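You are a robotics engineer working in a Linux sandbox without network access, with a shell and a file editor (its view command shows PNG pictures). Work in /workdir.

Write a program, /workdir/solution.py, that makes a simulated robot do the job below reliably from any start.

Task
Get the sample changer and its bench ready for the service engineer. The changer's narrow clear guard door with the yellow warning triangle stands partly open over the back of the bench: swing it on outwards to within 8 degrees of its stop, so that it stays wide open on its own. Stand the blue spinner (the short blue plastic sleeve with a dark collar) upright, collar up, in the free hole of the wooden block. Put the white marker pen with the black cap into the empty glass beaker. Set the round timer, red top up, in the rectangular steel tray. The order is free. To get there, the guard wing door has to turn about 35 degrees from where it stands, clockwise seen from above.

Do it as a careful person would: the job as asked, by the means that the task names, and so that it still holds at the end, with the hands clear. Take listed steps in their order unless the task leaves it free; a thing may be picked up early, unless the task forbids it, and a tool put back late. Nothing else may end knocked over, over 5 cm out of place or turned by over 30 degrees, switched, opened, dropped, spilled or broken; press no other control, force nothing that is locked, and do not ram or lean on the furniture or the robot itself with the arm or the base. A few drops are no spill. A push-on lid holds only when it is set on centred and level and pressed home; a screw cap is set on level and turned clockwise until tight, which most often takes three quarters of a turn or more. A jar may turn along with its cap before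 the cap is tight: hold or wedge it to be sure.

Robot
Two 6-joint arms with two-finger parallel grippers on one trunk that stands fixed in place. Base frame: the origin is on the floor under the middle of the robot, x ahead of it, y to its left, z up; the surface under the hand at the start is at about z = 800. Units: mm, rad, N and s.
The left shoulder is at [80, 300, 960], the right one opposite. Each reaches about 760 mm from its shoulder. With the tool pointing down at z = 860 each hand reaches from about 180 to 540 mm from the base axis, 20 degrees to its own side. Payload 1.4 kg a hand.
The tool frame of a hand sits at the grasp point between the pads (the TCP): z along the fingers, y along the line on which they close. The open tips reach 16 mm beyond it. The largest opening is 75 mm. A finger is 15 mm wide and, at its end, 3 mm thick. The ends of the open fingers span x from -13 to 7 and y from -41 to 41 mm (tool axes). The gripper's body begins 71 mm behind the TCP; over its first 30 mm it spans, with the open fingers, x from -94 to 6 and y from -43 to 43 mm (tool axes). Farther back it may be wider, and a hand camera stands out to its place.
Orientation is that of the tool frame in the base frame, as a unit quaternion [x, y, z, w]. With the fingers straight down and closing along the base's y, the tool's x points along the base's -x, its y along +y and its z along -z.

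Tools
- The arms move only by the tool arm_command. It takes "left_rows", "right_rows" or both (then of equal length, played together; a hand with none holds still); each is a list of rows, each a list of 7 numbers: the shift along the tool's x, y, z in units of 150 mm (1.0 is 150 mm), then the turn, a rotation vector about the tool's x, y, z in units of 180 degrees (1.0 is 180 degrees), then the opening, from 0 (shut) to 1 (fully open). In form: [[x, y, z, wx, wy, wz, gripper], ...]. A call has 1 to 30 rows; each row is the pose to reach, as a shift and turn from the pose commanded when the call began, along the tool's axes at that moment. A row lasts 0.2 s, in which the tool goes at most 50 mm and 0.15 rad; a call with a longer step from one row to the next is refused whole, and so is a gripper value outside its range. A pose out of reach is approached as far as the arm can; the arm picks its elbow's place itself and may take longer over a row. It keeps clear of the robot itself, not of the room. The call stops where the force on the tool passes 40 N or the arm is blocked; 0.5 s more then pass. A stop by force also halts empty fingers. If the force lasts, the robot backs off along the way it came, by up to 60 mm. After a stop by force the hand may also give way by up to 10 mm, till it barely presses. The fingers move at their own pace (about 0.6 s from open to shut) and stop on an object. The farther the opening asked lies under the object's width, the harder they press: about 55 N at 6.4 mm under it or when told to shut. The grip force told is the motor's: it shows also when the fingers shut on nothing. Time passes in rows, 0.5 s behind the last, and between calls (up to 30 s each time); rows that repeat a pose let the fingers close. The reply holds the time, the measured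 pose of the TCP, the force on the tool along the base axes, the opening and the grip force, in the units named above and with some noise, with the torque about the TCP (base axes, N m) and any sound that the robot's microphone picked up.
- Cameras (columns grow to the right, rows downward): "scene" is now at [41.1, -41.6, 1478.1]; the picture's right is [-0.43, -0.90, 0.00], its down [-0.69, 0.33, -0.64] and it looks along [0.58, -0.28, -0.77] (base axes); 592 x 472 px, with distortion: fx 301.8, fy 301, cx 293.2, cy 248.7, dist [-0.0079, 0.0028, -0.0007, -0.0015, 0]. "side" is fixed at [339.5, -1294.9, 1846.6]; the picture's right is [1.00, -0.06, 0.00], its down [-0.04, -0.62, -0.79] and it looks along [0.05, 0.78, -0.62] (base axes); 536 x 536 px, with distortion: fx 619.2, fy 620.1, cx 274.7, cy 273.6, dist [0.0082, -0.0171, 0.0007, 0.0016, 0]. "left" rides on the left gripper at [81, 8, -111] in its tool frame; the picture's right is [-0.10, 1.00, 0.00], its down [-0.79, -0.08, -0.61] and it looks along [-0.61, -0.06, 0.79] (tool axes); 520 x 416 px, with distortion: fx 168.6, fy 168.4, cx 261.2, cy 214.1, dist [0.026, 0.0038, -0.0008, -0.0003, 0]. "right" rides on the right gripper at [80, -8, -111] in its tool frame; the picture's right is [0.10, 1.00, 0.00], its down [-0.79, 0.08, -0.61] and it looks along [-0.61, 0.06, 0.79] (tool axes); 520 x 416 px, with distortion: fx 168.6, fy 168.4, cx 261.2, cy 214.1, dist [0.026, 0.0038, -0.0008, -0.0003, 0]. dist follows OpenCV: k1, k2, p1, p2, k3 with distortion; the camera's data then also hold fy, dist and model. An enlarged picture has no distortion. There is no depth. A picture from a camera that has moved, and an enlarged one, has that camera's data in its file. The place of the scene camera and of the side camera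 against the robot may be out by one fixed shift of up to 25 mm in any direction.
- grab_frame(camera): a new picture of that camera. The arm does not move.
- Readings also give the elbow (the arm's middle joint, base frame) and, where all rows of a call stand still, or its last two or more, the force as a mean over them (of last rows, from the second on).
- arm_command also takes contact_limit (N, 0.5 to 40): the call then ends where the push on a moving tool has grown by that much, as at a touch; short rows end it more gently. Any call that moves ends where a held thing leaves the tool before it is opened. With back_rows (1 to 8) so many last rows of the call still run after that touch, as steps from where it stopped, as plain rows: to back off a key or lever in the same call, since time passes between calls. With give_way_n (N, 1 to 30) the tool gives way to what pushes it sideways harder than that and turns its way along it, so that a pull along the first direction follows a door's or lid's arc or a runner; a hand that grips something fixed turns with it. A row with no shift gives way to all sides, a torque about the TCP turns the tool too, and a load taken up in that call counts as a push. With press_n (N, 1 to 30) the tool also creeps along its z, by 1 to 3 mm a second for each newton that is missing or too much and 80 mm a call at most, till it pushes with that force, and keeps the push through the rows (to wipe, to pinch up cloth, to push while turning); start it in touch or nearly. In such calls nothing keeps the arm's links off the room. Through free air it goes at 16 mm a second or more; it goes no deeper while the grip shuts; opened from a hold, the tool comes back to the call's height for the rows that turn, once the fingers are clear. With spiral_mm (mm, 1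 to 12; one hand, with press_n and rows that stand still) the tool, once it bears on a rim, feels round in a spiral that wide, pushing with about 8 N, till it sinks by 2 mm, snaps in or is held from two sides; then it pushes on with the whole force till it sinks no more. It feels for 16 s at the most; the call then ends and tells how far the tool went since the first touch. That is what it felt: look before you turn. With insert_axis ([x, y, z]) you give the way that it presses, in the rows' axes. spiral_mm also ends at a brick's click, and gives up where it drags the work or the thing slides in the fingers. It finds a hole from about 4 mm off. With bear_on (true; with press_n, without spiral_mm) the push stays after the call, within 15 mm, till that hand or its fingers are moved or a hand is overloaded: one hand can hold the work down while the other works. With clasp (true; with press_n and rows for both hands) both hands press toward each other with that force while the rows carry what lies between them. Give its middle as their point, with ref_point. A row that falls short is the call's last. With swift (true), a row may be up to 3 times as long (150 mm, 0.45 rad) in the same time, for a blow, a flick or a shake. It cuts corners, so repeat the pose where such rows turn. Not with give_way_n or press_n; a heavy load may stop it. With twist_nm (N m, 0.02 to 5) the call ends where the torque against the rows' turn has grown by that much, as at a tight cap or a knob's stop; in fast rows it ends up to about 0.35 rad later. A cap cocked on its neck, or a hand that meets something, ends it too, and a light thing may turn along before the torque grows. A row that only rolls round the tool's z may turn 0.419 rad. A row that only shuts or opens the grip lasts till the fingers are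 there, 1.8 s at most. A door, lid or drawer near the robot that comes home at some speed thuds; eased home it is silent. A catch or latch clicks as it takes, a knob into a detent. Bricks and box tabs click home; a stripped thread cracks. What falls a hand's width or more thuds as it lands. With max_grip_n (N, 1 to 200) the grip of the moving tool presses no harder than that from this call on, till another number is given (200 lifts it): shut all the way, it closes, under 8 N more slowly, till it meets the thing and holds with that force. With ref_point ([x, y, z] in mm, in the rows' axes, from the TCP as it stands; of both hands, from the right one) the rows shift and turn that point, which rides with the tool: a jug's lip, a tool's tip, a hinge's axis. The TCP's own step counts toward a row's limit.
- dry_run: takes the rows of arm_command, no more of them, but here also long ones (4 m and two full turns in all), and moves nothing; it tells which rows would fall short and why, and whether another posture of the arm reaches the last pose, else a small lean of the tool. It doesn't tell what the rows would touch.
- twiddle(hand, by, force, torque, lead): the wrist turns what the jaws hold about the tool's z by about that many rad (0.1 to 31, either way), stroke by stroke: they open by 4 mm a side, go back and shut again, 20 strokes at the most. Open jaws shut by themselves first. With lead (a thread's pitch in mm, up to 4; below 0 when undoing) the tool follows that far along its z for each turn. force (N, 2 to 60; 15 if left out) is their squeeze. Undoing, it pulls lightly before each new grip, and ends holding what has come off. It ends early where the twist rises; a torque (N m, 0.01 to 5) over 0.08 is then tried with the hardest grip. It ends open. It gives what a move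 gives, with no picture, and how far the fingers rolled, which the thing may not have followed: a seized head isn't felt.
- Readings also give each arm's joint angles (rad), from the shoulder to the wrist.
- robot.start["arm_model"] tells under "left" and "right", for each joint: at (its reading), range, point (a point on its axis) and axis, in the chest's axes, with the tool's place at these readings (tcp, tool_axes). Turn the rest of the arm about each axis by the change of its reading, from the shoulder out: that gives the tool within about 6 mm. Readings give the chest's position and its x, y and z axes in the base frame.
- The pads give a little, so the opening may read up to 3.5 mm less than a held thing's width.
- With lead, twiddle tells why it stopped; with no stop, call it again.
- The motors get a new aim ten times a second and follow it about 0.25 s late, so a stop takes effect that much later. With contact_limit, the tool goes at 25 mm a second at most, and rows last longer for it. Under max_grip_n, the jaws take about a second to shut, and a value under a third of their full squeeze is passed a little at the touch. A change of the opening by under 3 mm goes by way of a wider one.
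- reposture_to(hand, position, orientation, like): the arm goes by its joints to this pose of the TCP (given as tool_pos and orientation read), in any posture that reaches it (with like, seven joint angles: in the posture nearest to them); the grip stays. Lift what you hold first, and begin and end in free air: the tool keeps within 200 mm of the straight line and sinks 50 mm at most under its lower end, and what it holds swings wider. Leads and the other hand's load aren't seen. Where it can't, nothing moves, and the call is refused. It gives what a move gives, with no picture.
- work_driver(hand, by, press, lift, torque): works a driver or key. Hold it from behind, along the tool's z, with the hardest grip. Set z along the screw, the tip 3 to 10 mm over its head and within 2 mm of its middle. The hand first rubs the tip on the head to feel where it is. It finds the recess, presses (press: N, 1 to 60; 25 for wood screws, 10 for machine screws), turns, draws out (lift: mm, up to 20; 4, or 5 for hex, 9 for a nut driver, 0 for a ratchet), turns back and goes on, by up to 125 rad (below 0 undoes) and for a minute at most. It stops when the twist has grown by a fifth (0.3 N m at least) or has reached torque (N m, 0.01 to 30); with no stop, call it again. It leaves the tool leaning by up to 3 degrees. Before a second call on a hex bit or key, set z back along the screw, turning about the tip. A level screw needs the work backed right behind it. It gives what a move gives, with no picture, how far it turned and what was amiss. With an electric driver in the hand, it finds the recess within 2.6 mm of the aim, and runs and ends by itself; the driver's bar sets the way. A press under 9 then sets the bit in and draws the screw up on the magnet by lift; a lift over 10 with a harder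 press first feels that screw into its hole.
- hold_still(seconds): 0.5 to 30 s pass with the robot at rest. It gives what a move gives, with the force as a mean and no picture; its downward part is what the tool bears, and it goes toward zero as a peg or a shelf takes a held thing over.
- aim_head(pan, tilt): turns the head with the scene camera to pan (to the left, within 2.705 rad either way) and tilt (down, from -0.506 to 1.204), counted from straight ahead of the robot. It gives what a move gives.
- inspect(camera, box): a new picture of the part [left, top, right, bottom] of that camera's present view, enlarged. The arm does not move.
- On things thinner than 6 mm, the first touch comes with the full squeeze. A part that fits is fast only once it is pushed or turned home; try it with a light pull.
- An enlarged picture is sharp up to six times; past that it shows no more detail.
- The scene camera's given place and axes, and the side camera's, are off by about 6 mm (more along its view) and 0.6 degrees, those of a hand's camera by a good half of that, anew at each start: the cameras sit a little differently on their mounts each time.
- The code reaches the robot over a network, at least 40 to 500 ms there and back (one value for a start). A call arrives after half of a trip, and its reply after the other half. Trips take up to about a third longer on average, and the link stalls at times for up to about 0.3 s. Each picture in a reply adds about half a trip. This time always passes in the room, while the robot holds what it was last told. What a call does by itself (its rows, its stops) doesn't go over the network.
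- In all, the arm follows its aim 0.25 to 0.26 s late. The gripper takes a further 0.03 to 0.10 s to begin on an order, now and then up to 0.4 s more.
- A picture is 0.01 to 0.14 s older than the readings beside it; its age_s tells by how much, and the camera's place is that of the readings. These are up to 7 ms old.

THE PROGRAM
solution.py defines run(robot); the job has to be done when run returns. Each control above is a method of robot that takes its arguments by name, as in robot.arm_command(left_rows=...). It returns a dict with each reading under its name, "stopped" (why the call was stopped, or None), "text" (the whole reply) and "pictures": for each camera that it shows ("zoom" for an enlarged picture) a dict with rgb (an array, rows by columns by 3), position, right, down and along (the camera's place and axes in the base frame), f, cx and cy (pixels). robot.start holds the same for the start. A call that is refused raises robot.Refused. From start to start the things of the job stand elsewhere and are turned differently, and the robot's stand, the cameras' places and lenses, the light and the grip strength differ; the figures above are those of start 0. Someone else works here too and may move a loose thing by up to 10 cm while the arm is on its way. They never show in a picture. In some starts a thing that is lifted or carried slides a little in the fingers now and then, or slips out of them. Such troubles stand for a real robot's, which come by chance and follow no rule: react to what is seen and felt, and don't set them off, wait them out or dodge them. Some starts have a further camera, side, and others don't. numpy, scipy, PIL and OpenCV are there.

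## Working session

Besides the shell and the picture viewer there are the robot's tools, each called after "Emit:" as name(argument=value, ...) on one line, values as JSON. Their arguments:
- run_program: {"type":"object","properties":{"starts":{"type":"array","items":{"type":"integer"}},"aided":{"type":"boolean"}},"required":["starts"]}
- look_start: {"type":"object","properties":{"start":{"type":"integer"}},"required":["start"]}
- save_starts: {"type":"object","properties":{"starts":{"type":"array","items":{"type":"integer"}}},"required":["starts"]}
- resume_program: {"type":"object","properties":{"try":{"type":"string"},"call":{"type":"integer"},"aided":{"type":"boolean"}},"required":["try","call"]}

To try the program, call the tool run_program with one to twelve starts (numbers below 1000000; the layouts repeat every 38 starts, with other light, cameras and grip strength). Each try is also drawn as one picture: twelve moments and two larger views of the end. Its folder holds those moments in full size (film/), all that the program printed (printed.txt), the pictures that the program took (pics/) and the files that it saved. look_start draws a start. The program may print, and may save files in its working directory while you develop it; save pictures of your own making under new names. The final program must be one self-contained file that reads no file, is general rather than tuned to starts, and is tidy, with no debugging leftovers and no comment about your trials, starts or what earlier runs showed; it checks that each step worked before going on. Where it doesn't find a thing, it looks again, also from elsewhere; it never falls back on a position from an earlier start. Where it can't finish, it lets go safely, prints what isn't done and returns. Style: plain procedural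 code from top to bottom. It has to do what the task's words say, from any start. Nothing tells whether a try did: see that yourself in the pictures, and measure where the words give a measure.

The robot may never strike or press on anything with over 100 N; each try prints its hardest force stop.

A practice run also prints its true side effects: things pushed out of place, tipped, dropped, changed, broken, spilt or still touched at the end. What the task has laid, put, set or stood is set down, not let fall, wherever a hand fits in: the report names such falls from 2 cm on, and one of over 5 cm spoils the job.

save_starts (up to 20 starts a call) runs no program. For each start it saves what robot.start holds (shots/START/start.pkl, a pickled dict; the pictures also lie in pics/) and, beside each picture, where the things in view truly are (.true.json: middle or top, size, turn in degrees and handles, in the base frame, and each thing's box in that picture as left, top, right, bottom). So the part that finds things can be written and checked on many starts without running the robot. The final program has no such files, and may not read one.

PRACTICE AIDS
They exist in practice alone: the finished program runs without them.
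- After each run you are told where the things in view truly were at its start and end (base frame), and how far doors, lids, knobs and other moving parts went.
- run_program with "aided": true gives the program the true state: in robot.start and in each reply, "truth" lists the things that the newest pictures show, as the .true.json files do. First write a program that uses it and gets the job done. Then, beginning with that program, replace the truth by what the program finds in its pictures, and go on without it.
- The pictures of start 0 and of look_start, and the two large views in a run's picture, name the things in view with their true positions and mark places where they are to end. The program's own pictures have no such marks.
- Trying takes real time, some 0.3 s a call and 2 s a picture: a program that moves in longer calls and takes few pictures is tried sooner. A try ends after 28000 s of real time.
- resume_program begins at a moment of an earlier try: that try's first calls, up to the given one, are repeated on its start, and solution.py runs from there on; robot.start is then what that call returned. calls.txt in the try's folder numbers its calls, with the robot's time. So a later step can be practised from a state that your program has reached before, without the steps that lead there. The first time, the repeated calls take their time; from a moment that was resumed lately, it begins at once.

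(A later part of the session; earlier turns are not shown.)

```bash
cd /workdir; cat src/a_geometry.py src/b_vision.py
```

```text
"""Bench job: timer into the tray, spinner into the block, pen into the beaker, guard door wide open.

The head camera finds the things; the hand cameras steer every grasp and insertion.
Lengths are in mm and angles in rad, in the base frame unless a name says otherwise.
"""
import cv2
import numpy as np
from scipy.spatial.transform import Rotation

UP = np.array([0.0, 0.0, 1.0])
BENCH = 800.0
SIDE = {"left": 1, "right": -1}


# ---------------------------------------------------------------- geometry

def from_rotvec(v):
    return cv2.Rodrigues(np.asarray(v, float))[0]


def rot(axes, *angles):
    """Turns about the named axes, each axis as the turns before have left it."""
    R = np.eye(3)
    for axis, angle in zip(axes, angles):
        R = R @ from_rotvec([angle * (axis == name) for name in "XYZ"])
    return R


def to_rotvec(R):
    return Rotation.from_matrix(R).as_rotvec()


def norm(v):
    return float(np.linalg.norm(v))


def unit(v):
    return np.asarray(v, float) / max(norm(v), 1e-9)


def heading(angle):
    return np.array([np.cos(angle), np.sin(angle), 0.0])


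def azimuth(v):
    return float(np.arctan2(v[1], v[0]))


def wrap(angle):
    return (angle + np.pi) % (2 * np.pi) - np.pi


def circle(count):
    return np.arange(count) * 2 * np.pi / count


def turn_between(a, b):
    """The smallest rotation that takes direction a to direction b."""
    axis = np.cross(a, b)
    return from_rotvec(unit(axis) * np.arctan2(norm(axis), a @ b))


def lathe(*profile, n=36):
    """Points of a round body about z, from (radius, z) pairs."""
    a = circle(n)
    return np.vstack([np.c_[r * np.cos(a), r * np.sin(a), np.full(n, z)] for r, z in profile])


def lying(toward, rise=0.0):
    """Axes of a rod on the bench whose z runs toward an azimuth."""
    return rot("ZY", toward, np.pi / 2 - rise)


def relative(thing, p, R):
    """A thing's place and axes in the frame that has its origin at p and the axes R."""
    return dict(thing, p=R.T @ (thing["p"] - p), R=R.T @ thing["R"])


def absolute(thing, p, R):
    return dict(thing, p=p + R @ thing["p"], R=R @ thing["R"])


def point(thing, local):
    return thing["p"] + np.asarray(local, float) @ thing["R"].T


# ---------------------------------------------------------------- shapes of the things
# A shape is a list of (colour, points of a convex part of that colour). A thing is a dict
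# with its origin p and axes R. A rod's origin is its lower end, and its z runs up along it.

TIMER = [("red", lathe((30.5, 48), (30.5, 51), (28, 56)))]
SPINNER = [("blue", lathe((6.6, 0), (7.8, 1.2), (8.5, 3.5), (8.5, 50)))]
PEN = [("dark", lathe((7.3, 0), (8.3, 1), (8.3, 9))),
       ("dark", lathe((9, 86), (9, 132), (7.5, 135)))]
BEAKER = [("line", lathe((35, 94.5), n=72))]
BLOCK = [("wood", np.array([[sx * (115.5 - a), sy * (25.5 - b), z] for sx in (-1, 1) for sy in (-1, 1)
                            for a, b in ((4, 0), (0, 4)) for z in (0, 56.0)]))]
HOLE_AT, HOLE_DEPTH, HOLE_RADIUS = np.array([90.0, 0.0, 56.0]), 50.0, 9.5
HOLE = [("dark", HOLE_AT + lathe((HOLE_RADIUS, 0)))]
FINGERS = [("dark", np.array([[6.7, 38, 16], [-5, 36.8, 10], [-42, 40.2, -20], [7, 55.7, -45]]) * [1, s, 1])
           for s in (-1, 1)]
SPINNER_LENGTH, PEN_LENGTH, BEAKER_HEIGHT, TRAY_HEIGHT = 74.0, 135.0, 95.0, 25.0
TRAY_HALF = np.array([100.0, 65.0])
# The door's origin is on the floor under its hinge, with x toward the free edge and y toward its back.
DOOR_SIGN = np.array([130.0, 12.0, 923.0])
DOOR_CORNER = np.array([222.0, 24.0, 1040.0])
DOOR_EDGES = np.array([[[14, 5, 873], [222, 5, 873]], [[14, 5, 893], [202, 5, 893]], [[44, 24, 893], [178, 24, 893]],
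                       [[203, 5, 893], [203, 5, 1050]], [[222, 24, 873], [222, 24, 1050]],
                       [[14, 5, 873], [14, 5, 1050]]])
CONTRAST = {"red": 0.05, "blue": 0.025, "wood": 0.02, "dark": 0.04, "line": 0.03, "yellow": 0.03}


# ---------------------------------------------------------------- pictures

def project(pic, points):
    d = np.asarray(points, float) - pic["position"]
    depth = np.maximum(d @ pic["along"], 1.0)
    x, y = d @ pic["right"] / depth, d @ pic["down"] / depth
    if "dist" in pic:
        k1, k2, p1, p2, k3 = pic["dist"]
        r = np.minimum(x * x + y * y, 6.0)
        s = 1 + r * (k1 + r * (k2 + r * k3))
        x, y = x * s + 2 * p1 * x * y + p2 * (r + 2 * x * x), y * s + p1 * (r + 2 * y * y) + 2 * p2 * x * y
    return np.stack([pic["cx"] + pic["f"] * x, pic["cy"] + pic.get("fy", pic["f"]) * y], -1)


def reframed(pic, p, R):
    """A picture with its camera given in the frame that has its origin at p and the axes R."""
    return dict(pic, position=R.T @ (pic["position"] - p), **{k: R.T @ pic[k] for k in ("right", "down", "along")})


def in_view(pic, uv, border=2):
    h, w = pic["rgb"].shape[:2]
    return (uv[..., 0] > border) & (uv[..., 0] < w - 1 - border) & (uv[..., 1] > border) & (uv[..., 1] < h - 1 - border)


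def sample(image, uv):
    uv = np.clip(uv, -9, 9999).astype(np.float32)
    flat = uv.reshape(-1, uv.shape[-2], 2)
    return cv2.remap(image, flat, None, cv2.INTER_LINEAR, borderMode=cv2.BORDER_REPLICATE).reshape(uv.shape[:-1])


def colour(pic, name):
    """How strongly each pixel shows a colour, with the picture's commonest grey taken as white."""
    maps = pic.setdefault("maps", {})
    if not maps:
        rgb = pic["rgb"].astype(np.float32) + 2
        some = rgb[::4, ::4].reshape(-1, 3)
        some = some[some[:, 1] >= 0.6 * np.percentile(some[:, 1], 90)]
        tint = np.log(some[:, [0, 2]] / some[:, [1]])
        white, cast = np.median(some, 0), np.zeros(2)
        for radius in (0.26, 0.18, 0.12, 0.07):
            grey = np.linalg.norm(tint - cast, axis=1) < radius
            if grey.any():
                white, cast = np.median(some[grey], 0), np.median(tint[grey], 0)
        r, g, b = cv2.split(cv2.GaussianBlur(rgb / white.astype(np.float32), (0, 0), 0.6))
        light = (r + g + b) / 3
        maps.update(red=r - np.maximum(g, b), blue=b - r, wood=np.minimum(r - b, 2 * (g - b)),
                    yellow=np.minimum(r, g) - b, dark=1 - np.maximum(np.maximum(r, g), b), light=light,
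                    line=1 - light / cv2.morphologyEx(light, cv2.MORPH_CLOSE, np.ones((9, 9), np.uint8)))
    return maps[name]


def colour_at(pic, name, thing, points):
    return float(np.median(sample(colour(pic, name), project(pic, point(thing, points)))))


def plan_view(pic, name, z, centre, half, step):
    """A colour map redrawn on the level plane at height z, with the places of its cells."""
    x, y = (np.arange(c - h, c + h + step, step) for c, h in zip(centre, np.broadcast_to(half, 2)))
    places = np.stack(np.broadcast_arrays(x[:, None], y[None, :], z), -1)
    uv = project(pic, places)
    image = colour(pic, name)
    pixels_a_cell = step * pic["f"] / norm(np.r_[centre[:2], z] - pic["position"])
    if pixels_a_cell > 1.5:
        image = cv2.GaussianBlur(image, (0, 0), 0.35 * pixels_a_cell)
    return sample(image, uv) * in_view(pic, uv), places


def blobs(pic, name, levels, z, centre, half, step=1.0, thinnest=7):
    """Patches of a colour on a level plane, as (middle, azimuth, length, width)."""
    view, places = plan_view(pic, name, z, centre, half, step)
    found = []
    for level in levels:
        mask = cv2.morphologyEx((view > level).astype(np.uint8), cv2.MORPH_CLOSE, np.ones((4, 4), np.uint8))
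        mask = cv2.morphologyEx(mask, cv2.MORPH_OPEN, cv2.getStructuringElement(cv2.MORPH_ELLIPSE, (thinnest,) * 2))
        count, labels, stats, _ = cv2.connectedComponentsWithStats(mask)
        for k in range(1, count):
            if stats[k, cv2.CC_STAT_AREA] > 30:
                points = places[labels == k]
                spread, axes = np.linalg.eigh(np.cov(points[:, :2].T))
                width, length = np.sqrt(12 * np.maximum(spread, 0))
                found.append((points.mean(0), azimuth(axes[:, 1]), length, width))
    return found


def silhouette(pic, points, count):
    """Points spread round the outline of a convex part, with its outward normals in the picture."""
    uv = project(pic, points)
    order = cv2.convexHull(uv.astype(np.float32), returnPoints=False)[:, 0]
    order = np.r_[order, order[0]]
    edges = np.diff(uv[order], axis=0)
    lengths = np.linalg.norm(edges, axis=1) + 1e-9
    run = np.r_[0, np.cumsum(lengths)]
    at = (np.arange(count) + 0.5) / count * run[-1]
    k = np.searchsorted(run, at) - 1
    share = ((at - run[k]) / lengths[k])[:, None]
    return (points[order[k]] * (1 - share) + points[order[k + 1]] * share,
            edges[k][:, ::-1] * [1, -1] / lengths[k, None])


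def edge_offsets(pic, name, uv, normals, reach):
    """For each outline point: pixels along its normal to where the colour ends, and whether it does."""
    steps = np.arange(-reach - 1.5, reach + 1.51, 0.5)
    profile = sample(colour(pic, name), uv[:, None] + steps[:, None] * normals[:, None])
    fall = (profile[:, :-4] - profile[:, 4:]) / 2
    steps = steps[2:-2]
    peak = (fall[:, 1:-1] >= fall[:, :-2]) & (fall[:, 1:-1] >= fall[:, 2:])
    k = np.argmax(fall[:, 1:-1] * peak / (1 + (steps[1:-1] / reach) ** 2), axis=1) + 1
    rows = np.arange(len(uv))
    a, b, c = fall[rows, k - 1], fall[rows, k], fall[rows, k + 1]
    offsets = steps[k] + np.clip(0.25 * (a - c) / np.minimum(a - 2 * b + c, -1e-6), -0.5, 0.5)
    return offsets, peak[rows, k - 1] & (b > CONTRAST[name]) & in_view(pic, uv + offsets[:, None] * normals)


def fit(pics, shape, guess, shift, turn, reach=8.0):
    """Move a shape from a guess until its outlines lie on the colour edges of the pictures.

    shift and turn tell how unsure the guess is along and about each axis. The result's
    "score" is the share of the outline in view that lies on an edge.
    """
    sigma = np.r_[np.broadcast_to(shift, 3), np.broadcast_to(turn, 3)] + 1e-6
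    x = np.zeros(6)
    for stage in range(12):
        p, R = guess["p"] + x[:3], from_rotvec(x[3:]) @ guess["R"]
        normal, right, hits, seen = np.diag(sigma ** -2.0), -x / sigma ** 2, 0, 0
        for pic in pics:
            for name, points in shape:
                points = p + points @ R.T
                points = points[(points - pic["position"]) @ pic["along"] > 15]
                if len(points) < 4:
                    continue
                scale = pic["f"] / np.median((points - pic["position"]) @ pic["along"])
                span = np.ceil(np.clip(reach * scale * 0.7 ** stage, 3, 60))
                points, normals = silhouette(pic, points, 120 if name == "wood" else 60)
                uv = project(pic, points)
                offsets, good = edge_offsets(pic, name, uv, normals, span)
                slope = np.stack([((project(pic, points + 0.1 * e) - uv) * normals).sum(1) for e in np.eye(3)], 1) * 10
                slope = np.c_[slope, np.cross(points - p, slope)]
                width = max(0.6, span / 3 if stage < 9 else 0.0)
                weight = good / (1 + (offsets / width) ** 2) / (2.5 * width) ** 2
                normal += slope.T @ (slope * weight[:, None])
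                right += slope.T @ (weight * offsets)
                hits += (good & (np.abs(offsets) < max(1.2, 0.5 * scale))).sum()
                seen += max(in_view(pic, uv).sum(), len(uv) // 2)
        x = x + np.linalg.solve(normal, right)
    return {"p": guess["p"] + x[:3], "R": from_rotvec(x[3:]) @ guess["R"], "score": hits / max(seen, 1)}


def outline_matches(pic, name, z, centre, half, outlines, contrast, step=1.5):
    """Where flat outlines, each (points, normals), lie along edges on a level plane.

    Gives the best few as (score, place, which outline).
    """
    size = int(max(np.abs(points).max() for points, _ in outlines) / step) + 2
    view, places = plan_view(pic, name, z, centre, np.asarray(half) + size * step, step)
    gx, gy = np.gradient(cv2.GaussianBlur(view, (0, 0), 0.6))
    power = gx * gx + gy * gy + contrast ** 2
    fields = [cv2.GaussianBlur(f / power, (0, 0), 1.0) for f in (gx * gx - gy * gy, 2 * gx * gy)]
    scores = []
    for points, normals in outlines:
        cells = tuple(np.round(points / step).astype(int).T + size)
        total = 0
        for field, weights in zip(fields, (normals[:, 0] ** 2 - normals[:, 1] ** 2, 2 * normals.prod(1))):
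            kernel = np.zeros((2 * size + 1, 2 * size + 1), np.float32)
            np.add.at(kernel, cells, weights / len(points))
            total = total + cv2.matchTemplate(field.astype(np.float32), kernel, cv2.TM_CCORR)
        scores.append(total)
    best, which = np.max(scores, 0), np.argmax(scores, 0)
    found = []
    for _ in range(4):
        i, j = np.unravel_index(best.argmax(), best.shape)
        found.append((float(best[i, j]), places[i + size, j + size], int(which[i, j])))
        cv2.circle(best, (int(j), int(i)), int(15 / step), -1.0, -1)
    return found


# ---------------------------------------------------------------- finding the things
# Each finder searches half a width round a centre and gives the best thing or None.

def looseness(pic):
    """How unsure the place and turn of a thing on the bench are in this picture."""
    if pic["camera"] == "scene":
        return (30, 30, 0), (0, 0, 0.5)
    return (30, 30, 12), (0.04, 0.04, 0.5)


def best_of(things, least):
    things = [t for t in things if t["score"] >= least]
    return max(things, key=lambda t: t["score"]) if things else None


def on_bench(place):
    return np.array([place[0], place[1], BENCH])


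def find_timer(pic, centre, half):
    return best_of([fit([pic], TIMER, {"p": on_bench(middle), "R": np.eye(3)}, *looseness(pic))
                    for middle, _, length, width in blobs(pic, "red", (0.3,), BENCH + 53, centre, half)
                    if 40 < length < 80 and width > 25], 0.5)


def find_spinner(pic, centre, half):
    things = []
    for middle, angle, length, width in blobs(pic, "blue", (0.15, 0.22), BENCH + 11, centre, half):
        if 28 < length < 80 and 9 < width < 32:
            for toward in (angle, angle + np.pi):
                tip = on_bench(middle) + 8 * UP - 23 * heading(toward)
                thing = fit([pic], SPINNER, {"p": tip, "R": lying(toward, 0.09)}, *looseness(pic), reach=5)
                if along_rod(pic, "dark", thing, 12, [53, 56, 59, 62, 65]) > 0.45:
                    things.append(thing)
    return best_of(things, 0.45)


def along_rod(pic, name, rod, radius, stations, aside=0.0):
    """A colour along a rod, on the line of its skin that faces the camera, or a line beside that."""
    axis = rod["R"][:, 2]
    across = unit(np.cross(axis, pic["position"] - rod["p"]))
    skin = rod["p"] + radius * np.cross(across, axis) + aside * across
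    return float(np.median(sample(colour(pic, name), project(pic, skin + np.outer(stations, axis)))))


def find_pen(pic, centre, half):
    """The black cap, a white barrel with shaded sides, and the black plug at its other end."""
    things, barrel = [], np.arange(14, 82, 3)
    for middle, angle, length, width in blobs(pic, "dark", (0.45, 0.57, 0.68), BENCH + 9, centre, half, 1.0, 11):
        if 35 < length < 75 and 11 < width < 34:
            for toward in (angle, angle + np.pi):
                guesses = [{"p": on_bench(middle) + 9 * UP - s * heading(toward + a), "R": lying(toward + a)}
                           for s in range(98, 125, 3) for a in (-0.12, -0.06, 0, 0.06, 0.12)]
                guess = max(guesses, key=lambda g: sum(along_rod(pic, "dark", g, 7, [3, 6], a) for a in (-4, 0, 4)))
                thing = fit([pic], PEN, guess, *looseness(pic), reach=7)
                white = along_rod(pic, "light", thing, 8, barrel)
                shade = min(along_rod(pic, "light", thing, 0, barrel, a) for a in (-9, -7.5, 7.5, 9))
                if along_rod(pic, "dark", thing, 8, [3, 4.5, 6]) > 0.35 and white > 0.7 and shade < 0.75 * white:
                    things.append(thing)
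    return best_of(things, 0.4)


def find_block(pic, centre, half):
    things = []
    for middle, angle, length, width in blobs(pic, "wood", (0.1, 0.14), BENCH + 28, centre, half, 2.0):
        if 170 < length < 330 and 40 < width < 130:
            shift, turn = looseness(pic)
            thing = fit([pic], BLOCK, {"p": on_bench(middle), "R": rot("Z", angle)}, (30, 30, 20), turn, reach=16)
            ends = [dict(thing, R=thing["R"] @ rot("Z", a)) for a in (0, np.pi)]
            things.append(max(ends, key=lambda t: colour_at(pic, "wood", t, HOLE_AT + lathe((16, 0), n=16))
                              - colour_at(pic, "blue", t, HOLE_AT + lathe((5, 24), n=8))))
    return best_of(things, 0.45)


def find_beaker(pic, centre, half):
    ring = lathe((1, 0), n=120)[:, :2]
    radii = (32.5, 34, 35.5) if pic["camera"] == "scene" else (29, 30.5, 32, 34, 36, 38, 40)
    things = []
    for score, place, _ in outline_matches(pic, "line", BENCH + BEAKER_HEIGHT, centre, half,
                                           [(r * ring, ring) for r in radii], 0.015):
        thing = fit([pic], BEAKER, {"p": on_bench(place), "R": np.eye(3)}, *looseness(pic), reach=5)
        thing["score"] *= colour_at(pic, "line", thing, lathe((34.2, 94.5), n=72)) > 0.1
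        things.append(thing)
    return best_of(things, 0.4)


def rectangle(half):
    """Points along the straight sides of a rounded rectangle, and their normals."""
    x, y = (np.arange(-h + 14, h - 14, 2.0) for h in half)
    points = [np.c_[x, np.full(len(x), s * half[1])] for s in (-1, 1)]
    points += [np.c_[np.full(len(y), s * half[0]), y] for s in (-1, 1)]
    return np.vstack(points), np.repeat([[0, 1], [1, 0]], [2 * len(x), 2 * len(y)], axis=0)


def rim_shown(pic, tray, axis, side):
    """The share of one side of the tray along which the picture has a strong edge."""
    points = np.full((12, 40, 3), TRAY_HEIGHT - 1)
    points[..., axis] = side * (TRAY_HALF[axis] + np.arange(-7, 5)[:, None])
    points[..., 1 - axis] = np.linspace(-0.8, 0.8, 40) * TRAY_HALF[1 - axis]
    light = sample(colour(pic, "light"), project(pic, point(tray, points)))
    return float(np.minimum(np.abs(light[3:] - light[:-3]) / 0.15, 1).mean(1).max())


def find_tray(pic, centre, half):
    """The rim gives the rough place; rim and floor together tell the one outline from the other."""
    rim, floor, z = rectangle(TRAY_HALF - 2), rectangle(TRAY_HALF - 6), BENCH + TRAY_HEIGHT - 1
    angles = np.arange(0, np.pi, np.pi / 45)
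    outlines = [[part @ rot("Z", a)[:2, :2].T for part in rim] for a in angles]
    things = []
    for _, place, k in outline_matches(pic, "light", z, centre, half, outlines, 0.03, 2.0):
        eye = pic["position"] - place
        turns = [rot("Z", angles[k] + a) for a in np.arange(-0.06, 0.07, 0.02)]
        both = []
        for R in turns:
            top, top_normals, low, low_normals = (part @ R[:2, :2].T for part in rim + floor)
            both.append((np.r_[top, low + (eye[:2] - low) * 22 / (eye[2] + 22)], np.r_[top_normals, low_normals]))
        score, place, k = outline_matches(pic, "light", z, place, 36, both, 0.03, 2.0)[0]
        tray = {"p": on_bench(place), "R": turns[k]}
        sides = sorted(rim_shown(pic, tray, axis, side) for axis in (0, 1) for side in (-1, 1))
        things.append(dict(tray, score=(score + sides[0] + sides[1]) / 3))
    return best_of(things, 0.3)


def door_about(pic, local, place, slack):
    """The door whose frame best lies on the picture's edges, with one point of it near a given place."""
    light, things = colour(pic, "light"), []
    edges = np.linspace(DOOR_EDGES[:, 0], DOOR_EDGES[:, 1], 30, axis=1) - local
    shifts = np.array([[x, y, 0] for x in np.arange(-slack, slack + 1, 1.5) for y in np.arange(-slack, slack + 1, 1.5)])
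    for angle in np.radians(np.arange(-172, -98, 1.0)):
        R = rot("Z", angle)
        uv = project(pic, place + shifts[:, None, None] + edges @ R.T)
        across = (uv[:, :, -1:] - uv[:, :, :1])[..., ::-1] * [1, -1]
        across /= np.linalg.norm(across, axis=-1, keepdims=True)
        scores = np.minimum(np.abs(sample(light, uv + across) - sample(light, uv - across)) / 0.06, 1).mean((1, 2))
        things.append({"p": place + shifts[scores.argmax()] - R @ local, "R": R, "score": scores.max()})
    return best_of(things, 0.0)


def find_door(pic, centre, half):
    return best_of([door_about(pic, DOOR_SIGN, middle, 4.5)
                    for middle, _, length, width in blobs(pic, "yellow", (0.12,), DOOR_SIGN[2], centre, half)
                    if 20 < length < 55 and 9 < width < 36], 0.5)


def spinner_in_block(pic, block):
    """Whether a collar stands over the hole, with no blue sleeve showing under it."""
    return (colour_at(pic, "wood", block, HOLE_AT + lathe((7, 24), n=12)) < 0.05
            and colour_at(pic, "dark", block, HOLE_AT + lathe((5, 6), n=12)) > 0.4
            and colour_at(pic, "blue", block, HOLE_AT + lathe((3, 0), n=12)) < 0.12)


def pen_in_beaker(pic, beaker):
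    """Whether a pen leans in the beaker, cap up."""
    cap = lathe((4, 95), (4, 110), (4, 125), n=6)
    guesses = [{"p": beaker["p"] + 7 * UP - 20 * heading(toward), "R": rot("ZY", toward, lean)}
               for toward in circle(30) for lean in (0.15, 0.3, 0.45)]
    guesses.sort(key=lambda g: -sample(colour(pic, "dark"), project(pic, point(g, cap))).mean())
    pens = [fit([pic], PEN, guess, (8, 8, 2), 0.1) for guess in guesses[:5]]
    return best_of([pen for pen in pens if colour_at(pic, "dark", pen, cap) > 0.5
                    and norm((pen["p"] - beaker["p"])[:2]) < 33], 0.35) is not None
```

```bash
cd /workdir; cat src/c_arms.py src/d_plan.py
```

```text
# ---------------------------------------------------------------- the arms

WRIST = np.array([-44.0, 0.0, -166.6])
UPPER_ARM, FOREARM, WRIST_LINK, ELBOW_SET = 264.0, 252.2, 74.0, 0.24
LOW = np.array([-2.4, -1.53, 0.04, -1.53, -1.53, -2.05])
HIGH = np.array([2.4, 2.05, 3.05, 1.53, 1.53, 2.05])
DRAWN_IN = [-0.3, 1.7, 1.2, 0.0, 0.0]
OPEN = 75.0

state = {}
things = {}


class Trouble(Exception):
    """A step did not go as planned."""


def tool(toward, tilt=0.0):
    """Tool axes with the camera's side toward an azimuth and the fingers down, leaning to that side by tilt."""
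    return rot("ZY", toward + np.pi, np.pi + tilt)


def shoulder(hand):
    return np.array([60.0, 300.0 * SIDE[hand], 960.0])


def joints(hand, p, R):
    """The joint angles for a tool pose, and how far they are from the nearest stop."""
    wrist = p + R @ WRIST - shoulder(hand)
    pan = azimuth(wrist)
    M = rot("Z", -pan) @ R
    pitch = np.arctan2(M[0, 2], M[2, 2]) % (2 * np.pi)
    out, up = norm(wrist[:2]) - 20 - WRIST_LINK * np.sin(pitch), wrist[2] - WRIST_LINK * np.cos(pitch)
    bend = np.arccos(np.clip((out ** 2 + up ** 2 - UPPER_ARM ** 2 - FOREARM ** 2) / (2 * UPPER_ARM * FOREARM), -1, 1))
    lift = np.arctan2(out, up) - np.arctan2(FOREARM * np.sin(bend), UPPER_ARM + FOREARM * np.cos(bend))
    q = np.array([pan, lift, bend + ELBOW_SET, pitch - lift - bend - ELBOW_SET,
                  -np.arcsin(np.clip(M[1, 2], -1, 1)), np.arctan2(M[1, 0], M[1, 1])])
    return q, min((q - LOW).min(), (HIGH - q).min(), bend - 0.25)


def chain(hand, q):
    """The tool pose for joint angles."""
    links = np.array([20, UPPER_ARM, FOREARM, WRIST_LINK])
    slopes = np.array([np.pi / 2, q[1], q[1] + q[2] - ELBOW_SET, sum(q[1:4])])
    R = rot("ZYXZ", q[0], slopes[3], q[4], q[5])
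    return shoulder(hand) + links @ np.sin(slopes) * heading(q[0]) + links @ np.cos(slopes) * UP - R @ WRIST, R


def pose(hand):
    now = state["now"]
    return np.array(now[hand + "_tool_pos"], float), Rotation.from_quat(now[hand + "_orientation"]).as_matrix()


def holding(hand):
    return state["grip"][hand] == 0 and state["now"][hand + "_opening"] > 8


def rows(hand, path):
    """Rows from the measured pose, so that each move also makes up for what the soft joints left undone."""
    p0, R0 = pose(hand)
    return {hand + "_rows": [[*(R0.T @ (p - p0) / 150), *(to_rotvec(R0.T @ R) / np.pi), state["grip"][hand] / OPEN]
                             for p, R in path]}


def in_reach(hand, path):
    some = [path[i] for i in np.unique(np.linspace(len(path) - 1, 0, 20).astype(int))]
    try:
        return "fall short" not in state["robot"].dry_run(**rows(hand, some))["text"]
    except state["robot"].Refused:
        return False


def follow(hand, path, **options):
    """Move through a list of poses. With a contact limit, tells whether a touch ended the move."""
    for first in range(0, len(path), 25):
        part, held = path[first:first + 25], holding(hand)
        state["now"] = state["robot"].arm_command(**rows(hand, part), **options)
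        log_move(hand, part, options)  #D
        if held and not holding(hand):
            raise Trouble("it slipped from the fingers")
        if state["now"]["stopped"] and "contact_limit" in options:
            return True
        if state["now"]["stopped"]:
            raise Trouble(state["now"]["stopped"])
        if "out of reach" in state["now"]["text"] and norm(pose(hand)[0] - part[-1][0]) > 20:
            raise Trouble("the arm fell short")
    return False


def line(start, end, step=25.0):
    (p0, R0), (p1, R1) = start, end
    turn = to_rotvec(R0.T @ R1)
    count = int(max(1, np.ceil(norm(p1 - p0) / step), np.ceil(norm(turn) / 0.09)))
    return [(p0 + share * (p1 - p0), R0 @ from_rotvec(share * turn)) for share in np.arange(1, count + 1) / count]


def swing(hand, q0, q1):
    """Poses along an even turn of all joints."""
    trial = [chain(hand, q) for q in np.linspace(q0, q1, 11)]
    count = 10 * max(max(norm(b[0] - a[0]) / 30, norm(b[1] - a[1]) / 0.13) for a, b in zip(trial, trial[1:]))
    return [chain(hand, q) for q in np.linspace(q0, q1, int(count) + 2)[1:]]


def glide(hand, p, R, step=25.0, **options):
    return follow(hand, line(pose(hand), (p, R), step), **options)


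def nudge(hand, shift, step=25.0, **options):
    p, R = pose(hand)
    return glide(hand, p + shift, R, step, **options)


def settle(hand, p, R, within=1.5, step=15.0):
    """Go to a pose in free air, correcting until the readings are there."""
    for _ in range(3):
        glide(hand, p, R, step)
        at, axes = pose(hand)
        if norm(at - p) < within and norm(to_rotvec(axes.T @ R)) < 0.02:
            break


def set_grip(hand, opening):
    state["grip"][hand] = opening
    follow(hand, [pose(hand)] * 4)


# ---------------------------------------------------------------- choosing grasps and ways

# Upright obstacles in each thing's level frame: middle x, y, half length, half width, rounding, height.
# The row stands for the racks and the gauge that flank the block.
OUTLINES = {
    "timer": [(0, 0, 0, 0, 32, 58)],
    "spinner": [(37, 0, 27, 0, 13, 26)],
    "pen": [(67, 0, 59, 0, 10, 20)],
    "beaker": [(0, 0, 0, 0, 39, 96)],
    "filled beaker": [(0, 0, 0, 0, 55, 140)],
    "tray": [(0, 62, 97, 0, 4, 26), (0, -62, 97, 0, 4, 26), (97, 0, 0, 62, 4, 26), (-97, 0, 0, 62, 4, 26)],
    "block": [(0, 0, 116, 26, 0, 57), (-22, 0, 68, 0, 13, 81)],
    "filled block": [(90, 0, 0, 0, 13, 81)],
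    "row": [(-280, -15, 122, 26, 0, 71), (-280, -15, 100, 0, 8, 190), (210, 10, 0, 0, 37, 30),
            (210, 10, 0, 0, 20, 133), (405, 40, 93, 49, 0, 68), (0, 210, 300, 70, 0, 45)],
}
# Spheres that cover each carried thing: height along its axis, radius.
BULK = {"timer": [(28, 36)], "spinner": [(8, 9), (30, 10), (60, 13)], "pen": [(s, 10) for s in range(8, 135, 20)]}
# Where the tool grips: how far along the thing's axis, and how far above that point.
GRIP_AT = {"timer": (53.0, -31.0), "spinner": (68.0, 8.0), "pen": (118.0, 11.5)}
GRIP_OPENING = {"timer": OPEN, "spinner": 44.0, "pen": 38.0}
LOOSE_OPENING = {"timer": OPEN, "spinner": 38.0, "pen": 36.0}
# A rod can be stood up only when the camera looks down it to its lower end and the fingers lean that way.
ROD_TILT, PEN_LEAN = 0.52, 0.24
FINAL_GRASPS = {"timer": [(turn, tilt) for turn in circle(24) for tilt in (0.0, -0.3)],
                "spinner": [(0.0, ROD_TILT)], "pen": [(0.0, ROD_TILT)]}
SHIFT_GRASPS = [(turn, tilt) for turn in (0.0, np.pi) for tilt in (0.0, -0.3, 0.3)]
WAY_IN = {"timer": 60.0, "spinner": 90.0, "pen": 120.0}


def hand_spheres(opening):
    """Spheres (x, y, z, radius) in the tool frame that cover the fingers, the body and the camera."""
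    fingers = [(x, side * (opening / 2 + thick), z, 0) for side in (-1, 1)
               for z, back, thick in ((16, -8, 3), (0, -25, 6), (-20, -45, 10), (-35, -57, 18), (-50, -70, 27),
                                      (-68, -94, 27)) for x in np.linspace(back, 7, 5)]
    body = [(x, y, z, 0) for x in np.linspace(-94, 6, 5) for y in (-43, -15, 15, 43) for z in (-71, -101)]
    wrist = [(-44, 0, z, 33) for z in (-120, -150, -180, -210)]
    camera = [(x, 0, -135, 10) for x in (0, 20, 40, 60)] + [(88, 0, -128, 32)]
    return np.array(fingers + body + wrist + camera, float)


def thing_spheres(name, thing):
    return np.array([[*point(thing, [0, 0, s]), radius] for s, radius in BULK[name]])


def placed(spheres, p, R):
    return np.c_[p + spheres[:, :3] @ R.T, spheres[:, 3]]


def obstacles(*but):
    """Rows of middle x, y, cosine and sine of the turn, half length, half width, rounding and top."""
    found = [[*shoulder(hand)[:2], 1, 0, 0, 0, 45, 1000] for hand in SIDE]
    for name, thing in things.items():
        if name in OUTLINES and name not in but:
            R = rot("Z", azimuth(thing["R"][:, 2 if name in ("spinner", "pen") else 0]))
            found += [[*(thing["p"] + R @ [x, y, 0])[:2], *R[:2, 0], a, b, r, BENCH + height]
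                      for x, y, a, b, r, height in OUTLINES[name]]
    return np.array(found)


def clearance(spheres, around):
    x, y, cos, sin, a, b, rounding, top = around.T
    dx, dy = spheres[:, :1] - x, spheres[:, 1:2] - y
    beside = np.hypot(np.maximum(np.abs(dx * cos + dy * sin) - a, 0), np.maximum(np.abs(dy * cos - dx * sin) - b, 0))
    beside, above = beside - rounding, spheres[:, 2:3] - top
    gaps = np.hypot(np.maximum(beside, 0), np.maximum(above, 0)) + np.minimum(np.maximum(beside, above), 0)
    return float((gaps - spheres[:, 3:]).min())


def hover(hand, p, R):
    """The pose to look at a grasp from: above it, and leaning less where the wrist needs that."""
    return max(((p + 90 * UP, R @ rot("Y", -back)) for back in (0.0, 0.3)), key=lambda at: min(joints(hand, *at)[1], 0.2))


def ease(hand, p, R, spheres, around, way_in):
    """How freely a hand comes down to a pose: 1 is roomy, below 0 it meets a thing or a joint's stop."""
    reach = (min(joints(hand, p + h * UP, R)[1] for h in (0, way_in)) - 0.06) / 0.2
    if reach < 0:
        return reach - 1
    room = (clearance(placed(spheres, p, R), around) - 3) / 22
    return min(reach, room, 1) * (1 + 0.04 * (min(reach, 3) + np.clip(room, 0, 2)))


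def grasp_pose(name, thing, turn, tilt):
    along, above = GRIP_AT[name]
    toward = turn if name == "timer" else azimuth(-thing["R"][:, 2]) + turn
    return point(thing, [0, 0, along]) + above * UP, tool(toward, tilt)


def stand(held, foot, axis, R):
    """The tool pose, turned as little as may be from R, that stands a held thing at foot along axis."""
    R = turn_between(R @ held["R"][:, 2], axis) @ R
    return foot - R @ held["p"], R


def final_pose(name, held, toward):
    """The tool pose with the held thing in its place and the camera's side toward an azimuth."""
    if name == "timer":
        return stand(held, things["tray"]["p"] + 2 * UP, UP, tool(toward))
    R = tool(toward, ROD_TILT - np.pi / 2)
    if name == "spinner":
        return stand(held, point(things["block"], HOLE_AT) - HOLE_DEPTH * UP, UP, R)
    return stand(held, things["beaker"]["p"] + 6 * UP - 12 * heading(toward), rot("ZY", toward, PEN_LEAN)[:, 2], R)


def placings(name, hand, held):
    """The ways to bring a held thing to its place, best first, as (ease, azimuth of the camera's side)."""
    spheres, around = hand_spheres(LOOSE_OPENING[name]), obstacles(name)
    spheres = spheres[spheres[:, 2] < (20 if name == "timer" else -10)]
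    return sorted(((ease(hand, *final_pose(name, held, toward), spheres, around, WAY_IN[name]), toward)
                   for toward in circle(48)), reverse=True)


def plans(name):
    """Ways to go on with a thing, best first, as (ease, hand, turn, tilt, spot).

    With no spot, the grasp serves to put the thing in its place. Else the thing is
    to be laid down at the spot first, where a grasp that serves is easier.
    """
    thing, spheres, around = things[name], hand_spheres(GRIP_OPENING[name]), obstacles(name)
    placing = {(hand, tilt): placings(name, hand, relative(thing, *grasp_pose(name, thing, 0.0, tilt)))[0][0]
               for hand in SIDE for tilt in {tilt for _, tilt in FINAL_GRASPS[name]}}

    def grasp_ease(where, hand, turn, tilt):
        p, R = grasp_pose(name, where, turn, tilt)
        score = ease(hand, p, R, spheres, around, 40.0)
        return score if score < 0 or joints(hand, *hover(hand, p, R))[1] > 0.08 else -1

    def direct(where, grasps):
        return [(min(grasp_ease(where, hand, turn, tilt), placing[hand, tilt]) - 0.3 * max(-tilt, 0), hand, turn, tilt, None)
                for hand in SIDE for turn, tilt in grasps if placing[hand, tilt] > 0]

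    found = direct(thing, FINAL_GRASPS[name])
    if max([plan[0] for plan in found], default=-1) < 0.45:
        holds = FINAL_GRASPS[name][::3] if name == "timer" else SHIFT_GRASPS
        holds = [(grasp_ease(thing, hand, *hold), hand, *hold) for hand in SIDE for hold in holds]
        holds = sorted((hold for hold in holds if hold[0] > 0), reverse=True)[:4]
        for cost, spot in spots(name, thing):
            room = (clearance(thing_spheres(name, spot), around) - 10) / 22
            if room > 0:
                then = max([plan[0] for plan in direct(spot, FINAL_GRASPS[name][::5])], default=-1)
                found += [(0.6 * min(first, room, then, grasp_ease(spot, *hold)) - cost, *hold, spot)
                          for first, *hold in holds if then > 0]
    return sorted((plan for plan in found if plan[0] > 0), key=lambda plan: -plan[0])


def spots(name, thing):
    """Poses on the bench that a thing might be laid down in, each with a small cost for the way there."""
    grip = point(thing, [0, 0, GRIP_AT[name][0]])
    for x in things["row"]["p"][0] - np.array([130, 170, 210, 250]):
        for y in grip[1] + np.array([0, -50, 50, -110, 110, -180, 180]):
            for angle in [0.0] if name == "timer" else wrap(circle(18)):
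                R = rot("Z", angle)
                spot = dict(thing, p=[x, y, grip[2]] + R @ (thing["p"] - grip), R=R @ thing["R"])
                if spot["p"][0] > things["row"]["p"][0] - 300:
                    yield 0.0005 * np.hypot(x - grip[0], y - grip[1]) + 0.03 * abs(angle), spot


def ways(hand, start, goal, spheres, around):
    """Ways between two poses, the lowest clear one first: straight up, across by the joints, straight down."""
    ends = []
    for p, R in (start, goal):
        raised = [(h, (p + h * UP, R), *joints(hand, p + h * UP, R)) for h in (0, 25, 50, 80, 120, 170)]
        ends.append([(h, at, q) for h, at, q, margin in raised if margin > 0.04 or h == 0])
    found = []
    for h0, a, q0 in ends[0]:
        for h1, b, q1 in ends[1]:
            swept = np.vstack([placed(spheres, *chain(hand, q)) for q in np.linspace(q0, q1, 20)])
            room = min(clearance(swept, around), (swept[:, 2] - swept[:, 3]).min() - BENCH + 3)
            if room > 0:
                found.append((min(room, 28) - 0.02 * (h0 + h1), (h0, a, q0), (h1, b, q1)))
    for room, (h0, a, q0), (h1, b, q1) in sorted(found, key=lambda way: -way[0])[:8]:
        log("way room %.0f lift %.0f %.0f" % (room, h0, h1))  #D
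        yield [line(start, a) if h0 else [], swing(hand, q0, q1), line(b, goal) if h1 else []]


def travel(hand, p, R):
    name, held = state["held"] if holding(hand) else (None, None)
    spheres = hand_spheres(state["now"][hand + "_opening"])
    if name:
        spheres = np.vstack([spheres, thing_spheres(name, held)])
    for way in ways(hand, pose(hand), (p, R), spheres, obstacles(name)):
        if in_reach(hand, sum(way, [])):
            for part in way:
                follow(hand, part)
            return
    raise Trouble("no clear way")


def parked(hand):
    """The posture with the arm drawn in and turned aside, out of the head camera's sight of the bench."""
    return np.array([1.7 * SIDE[hand], *DRAWN_IN])
```

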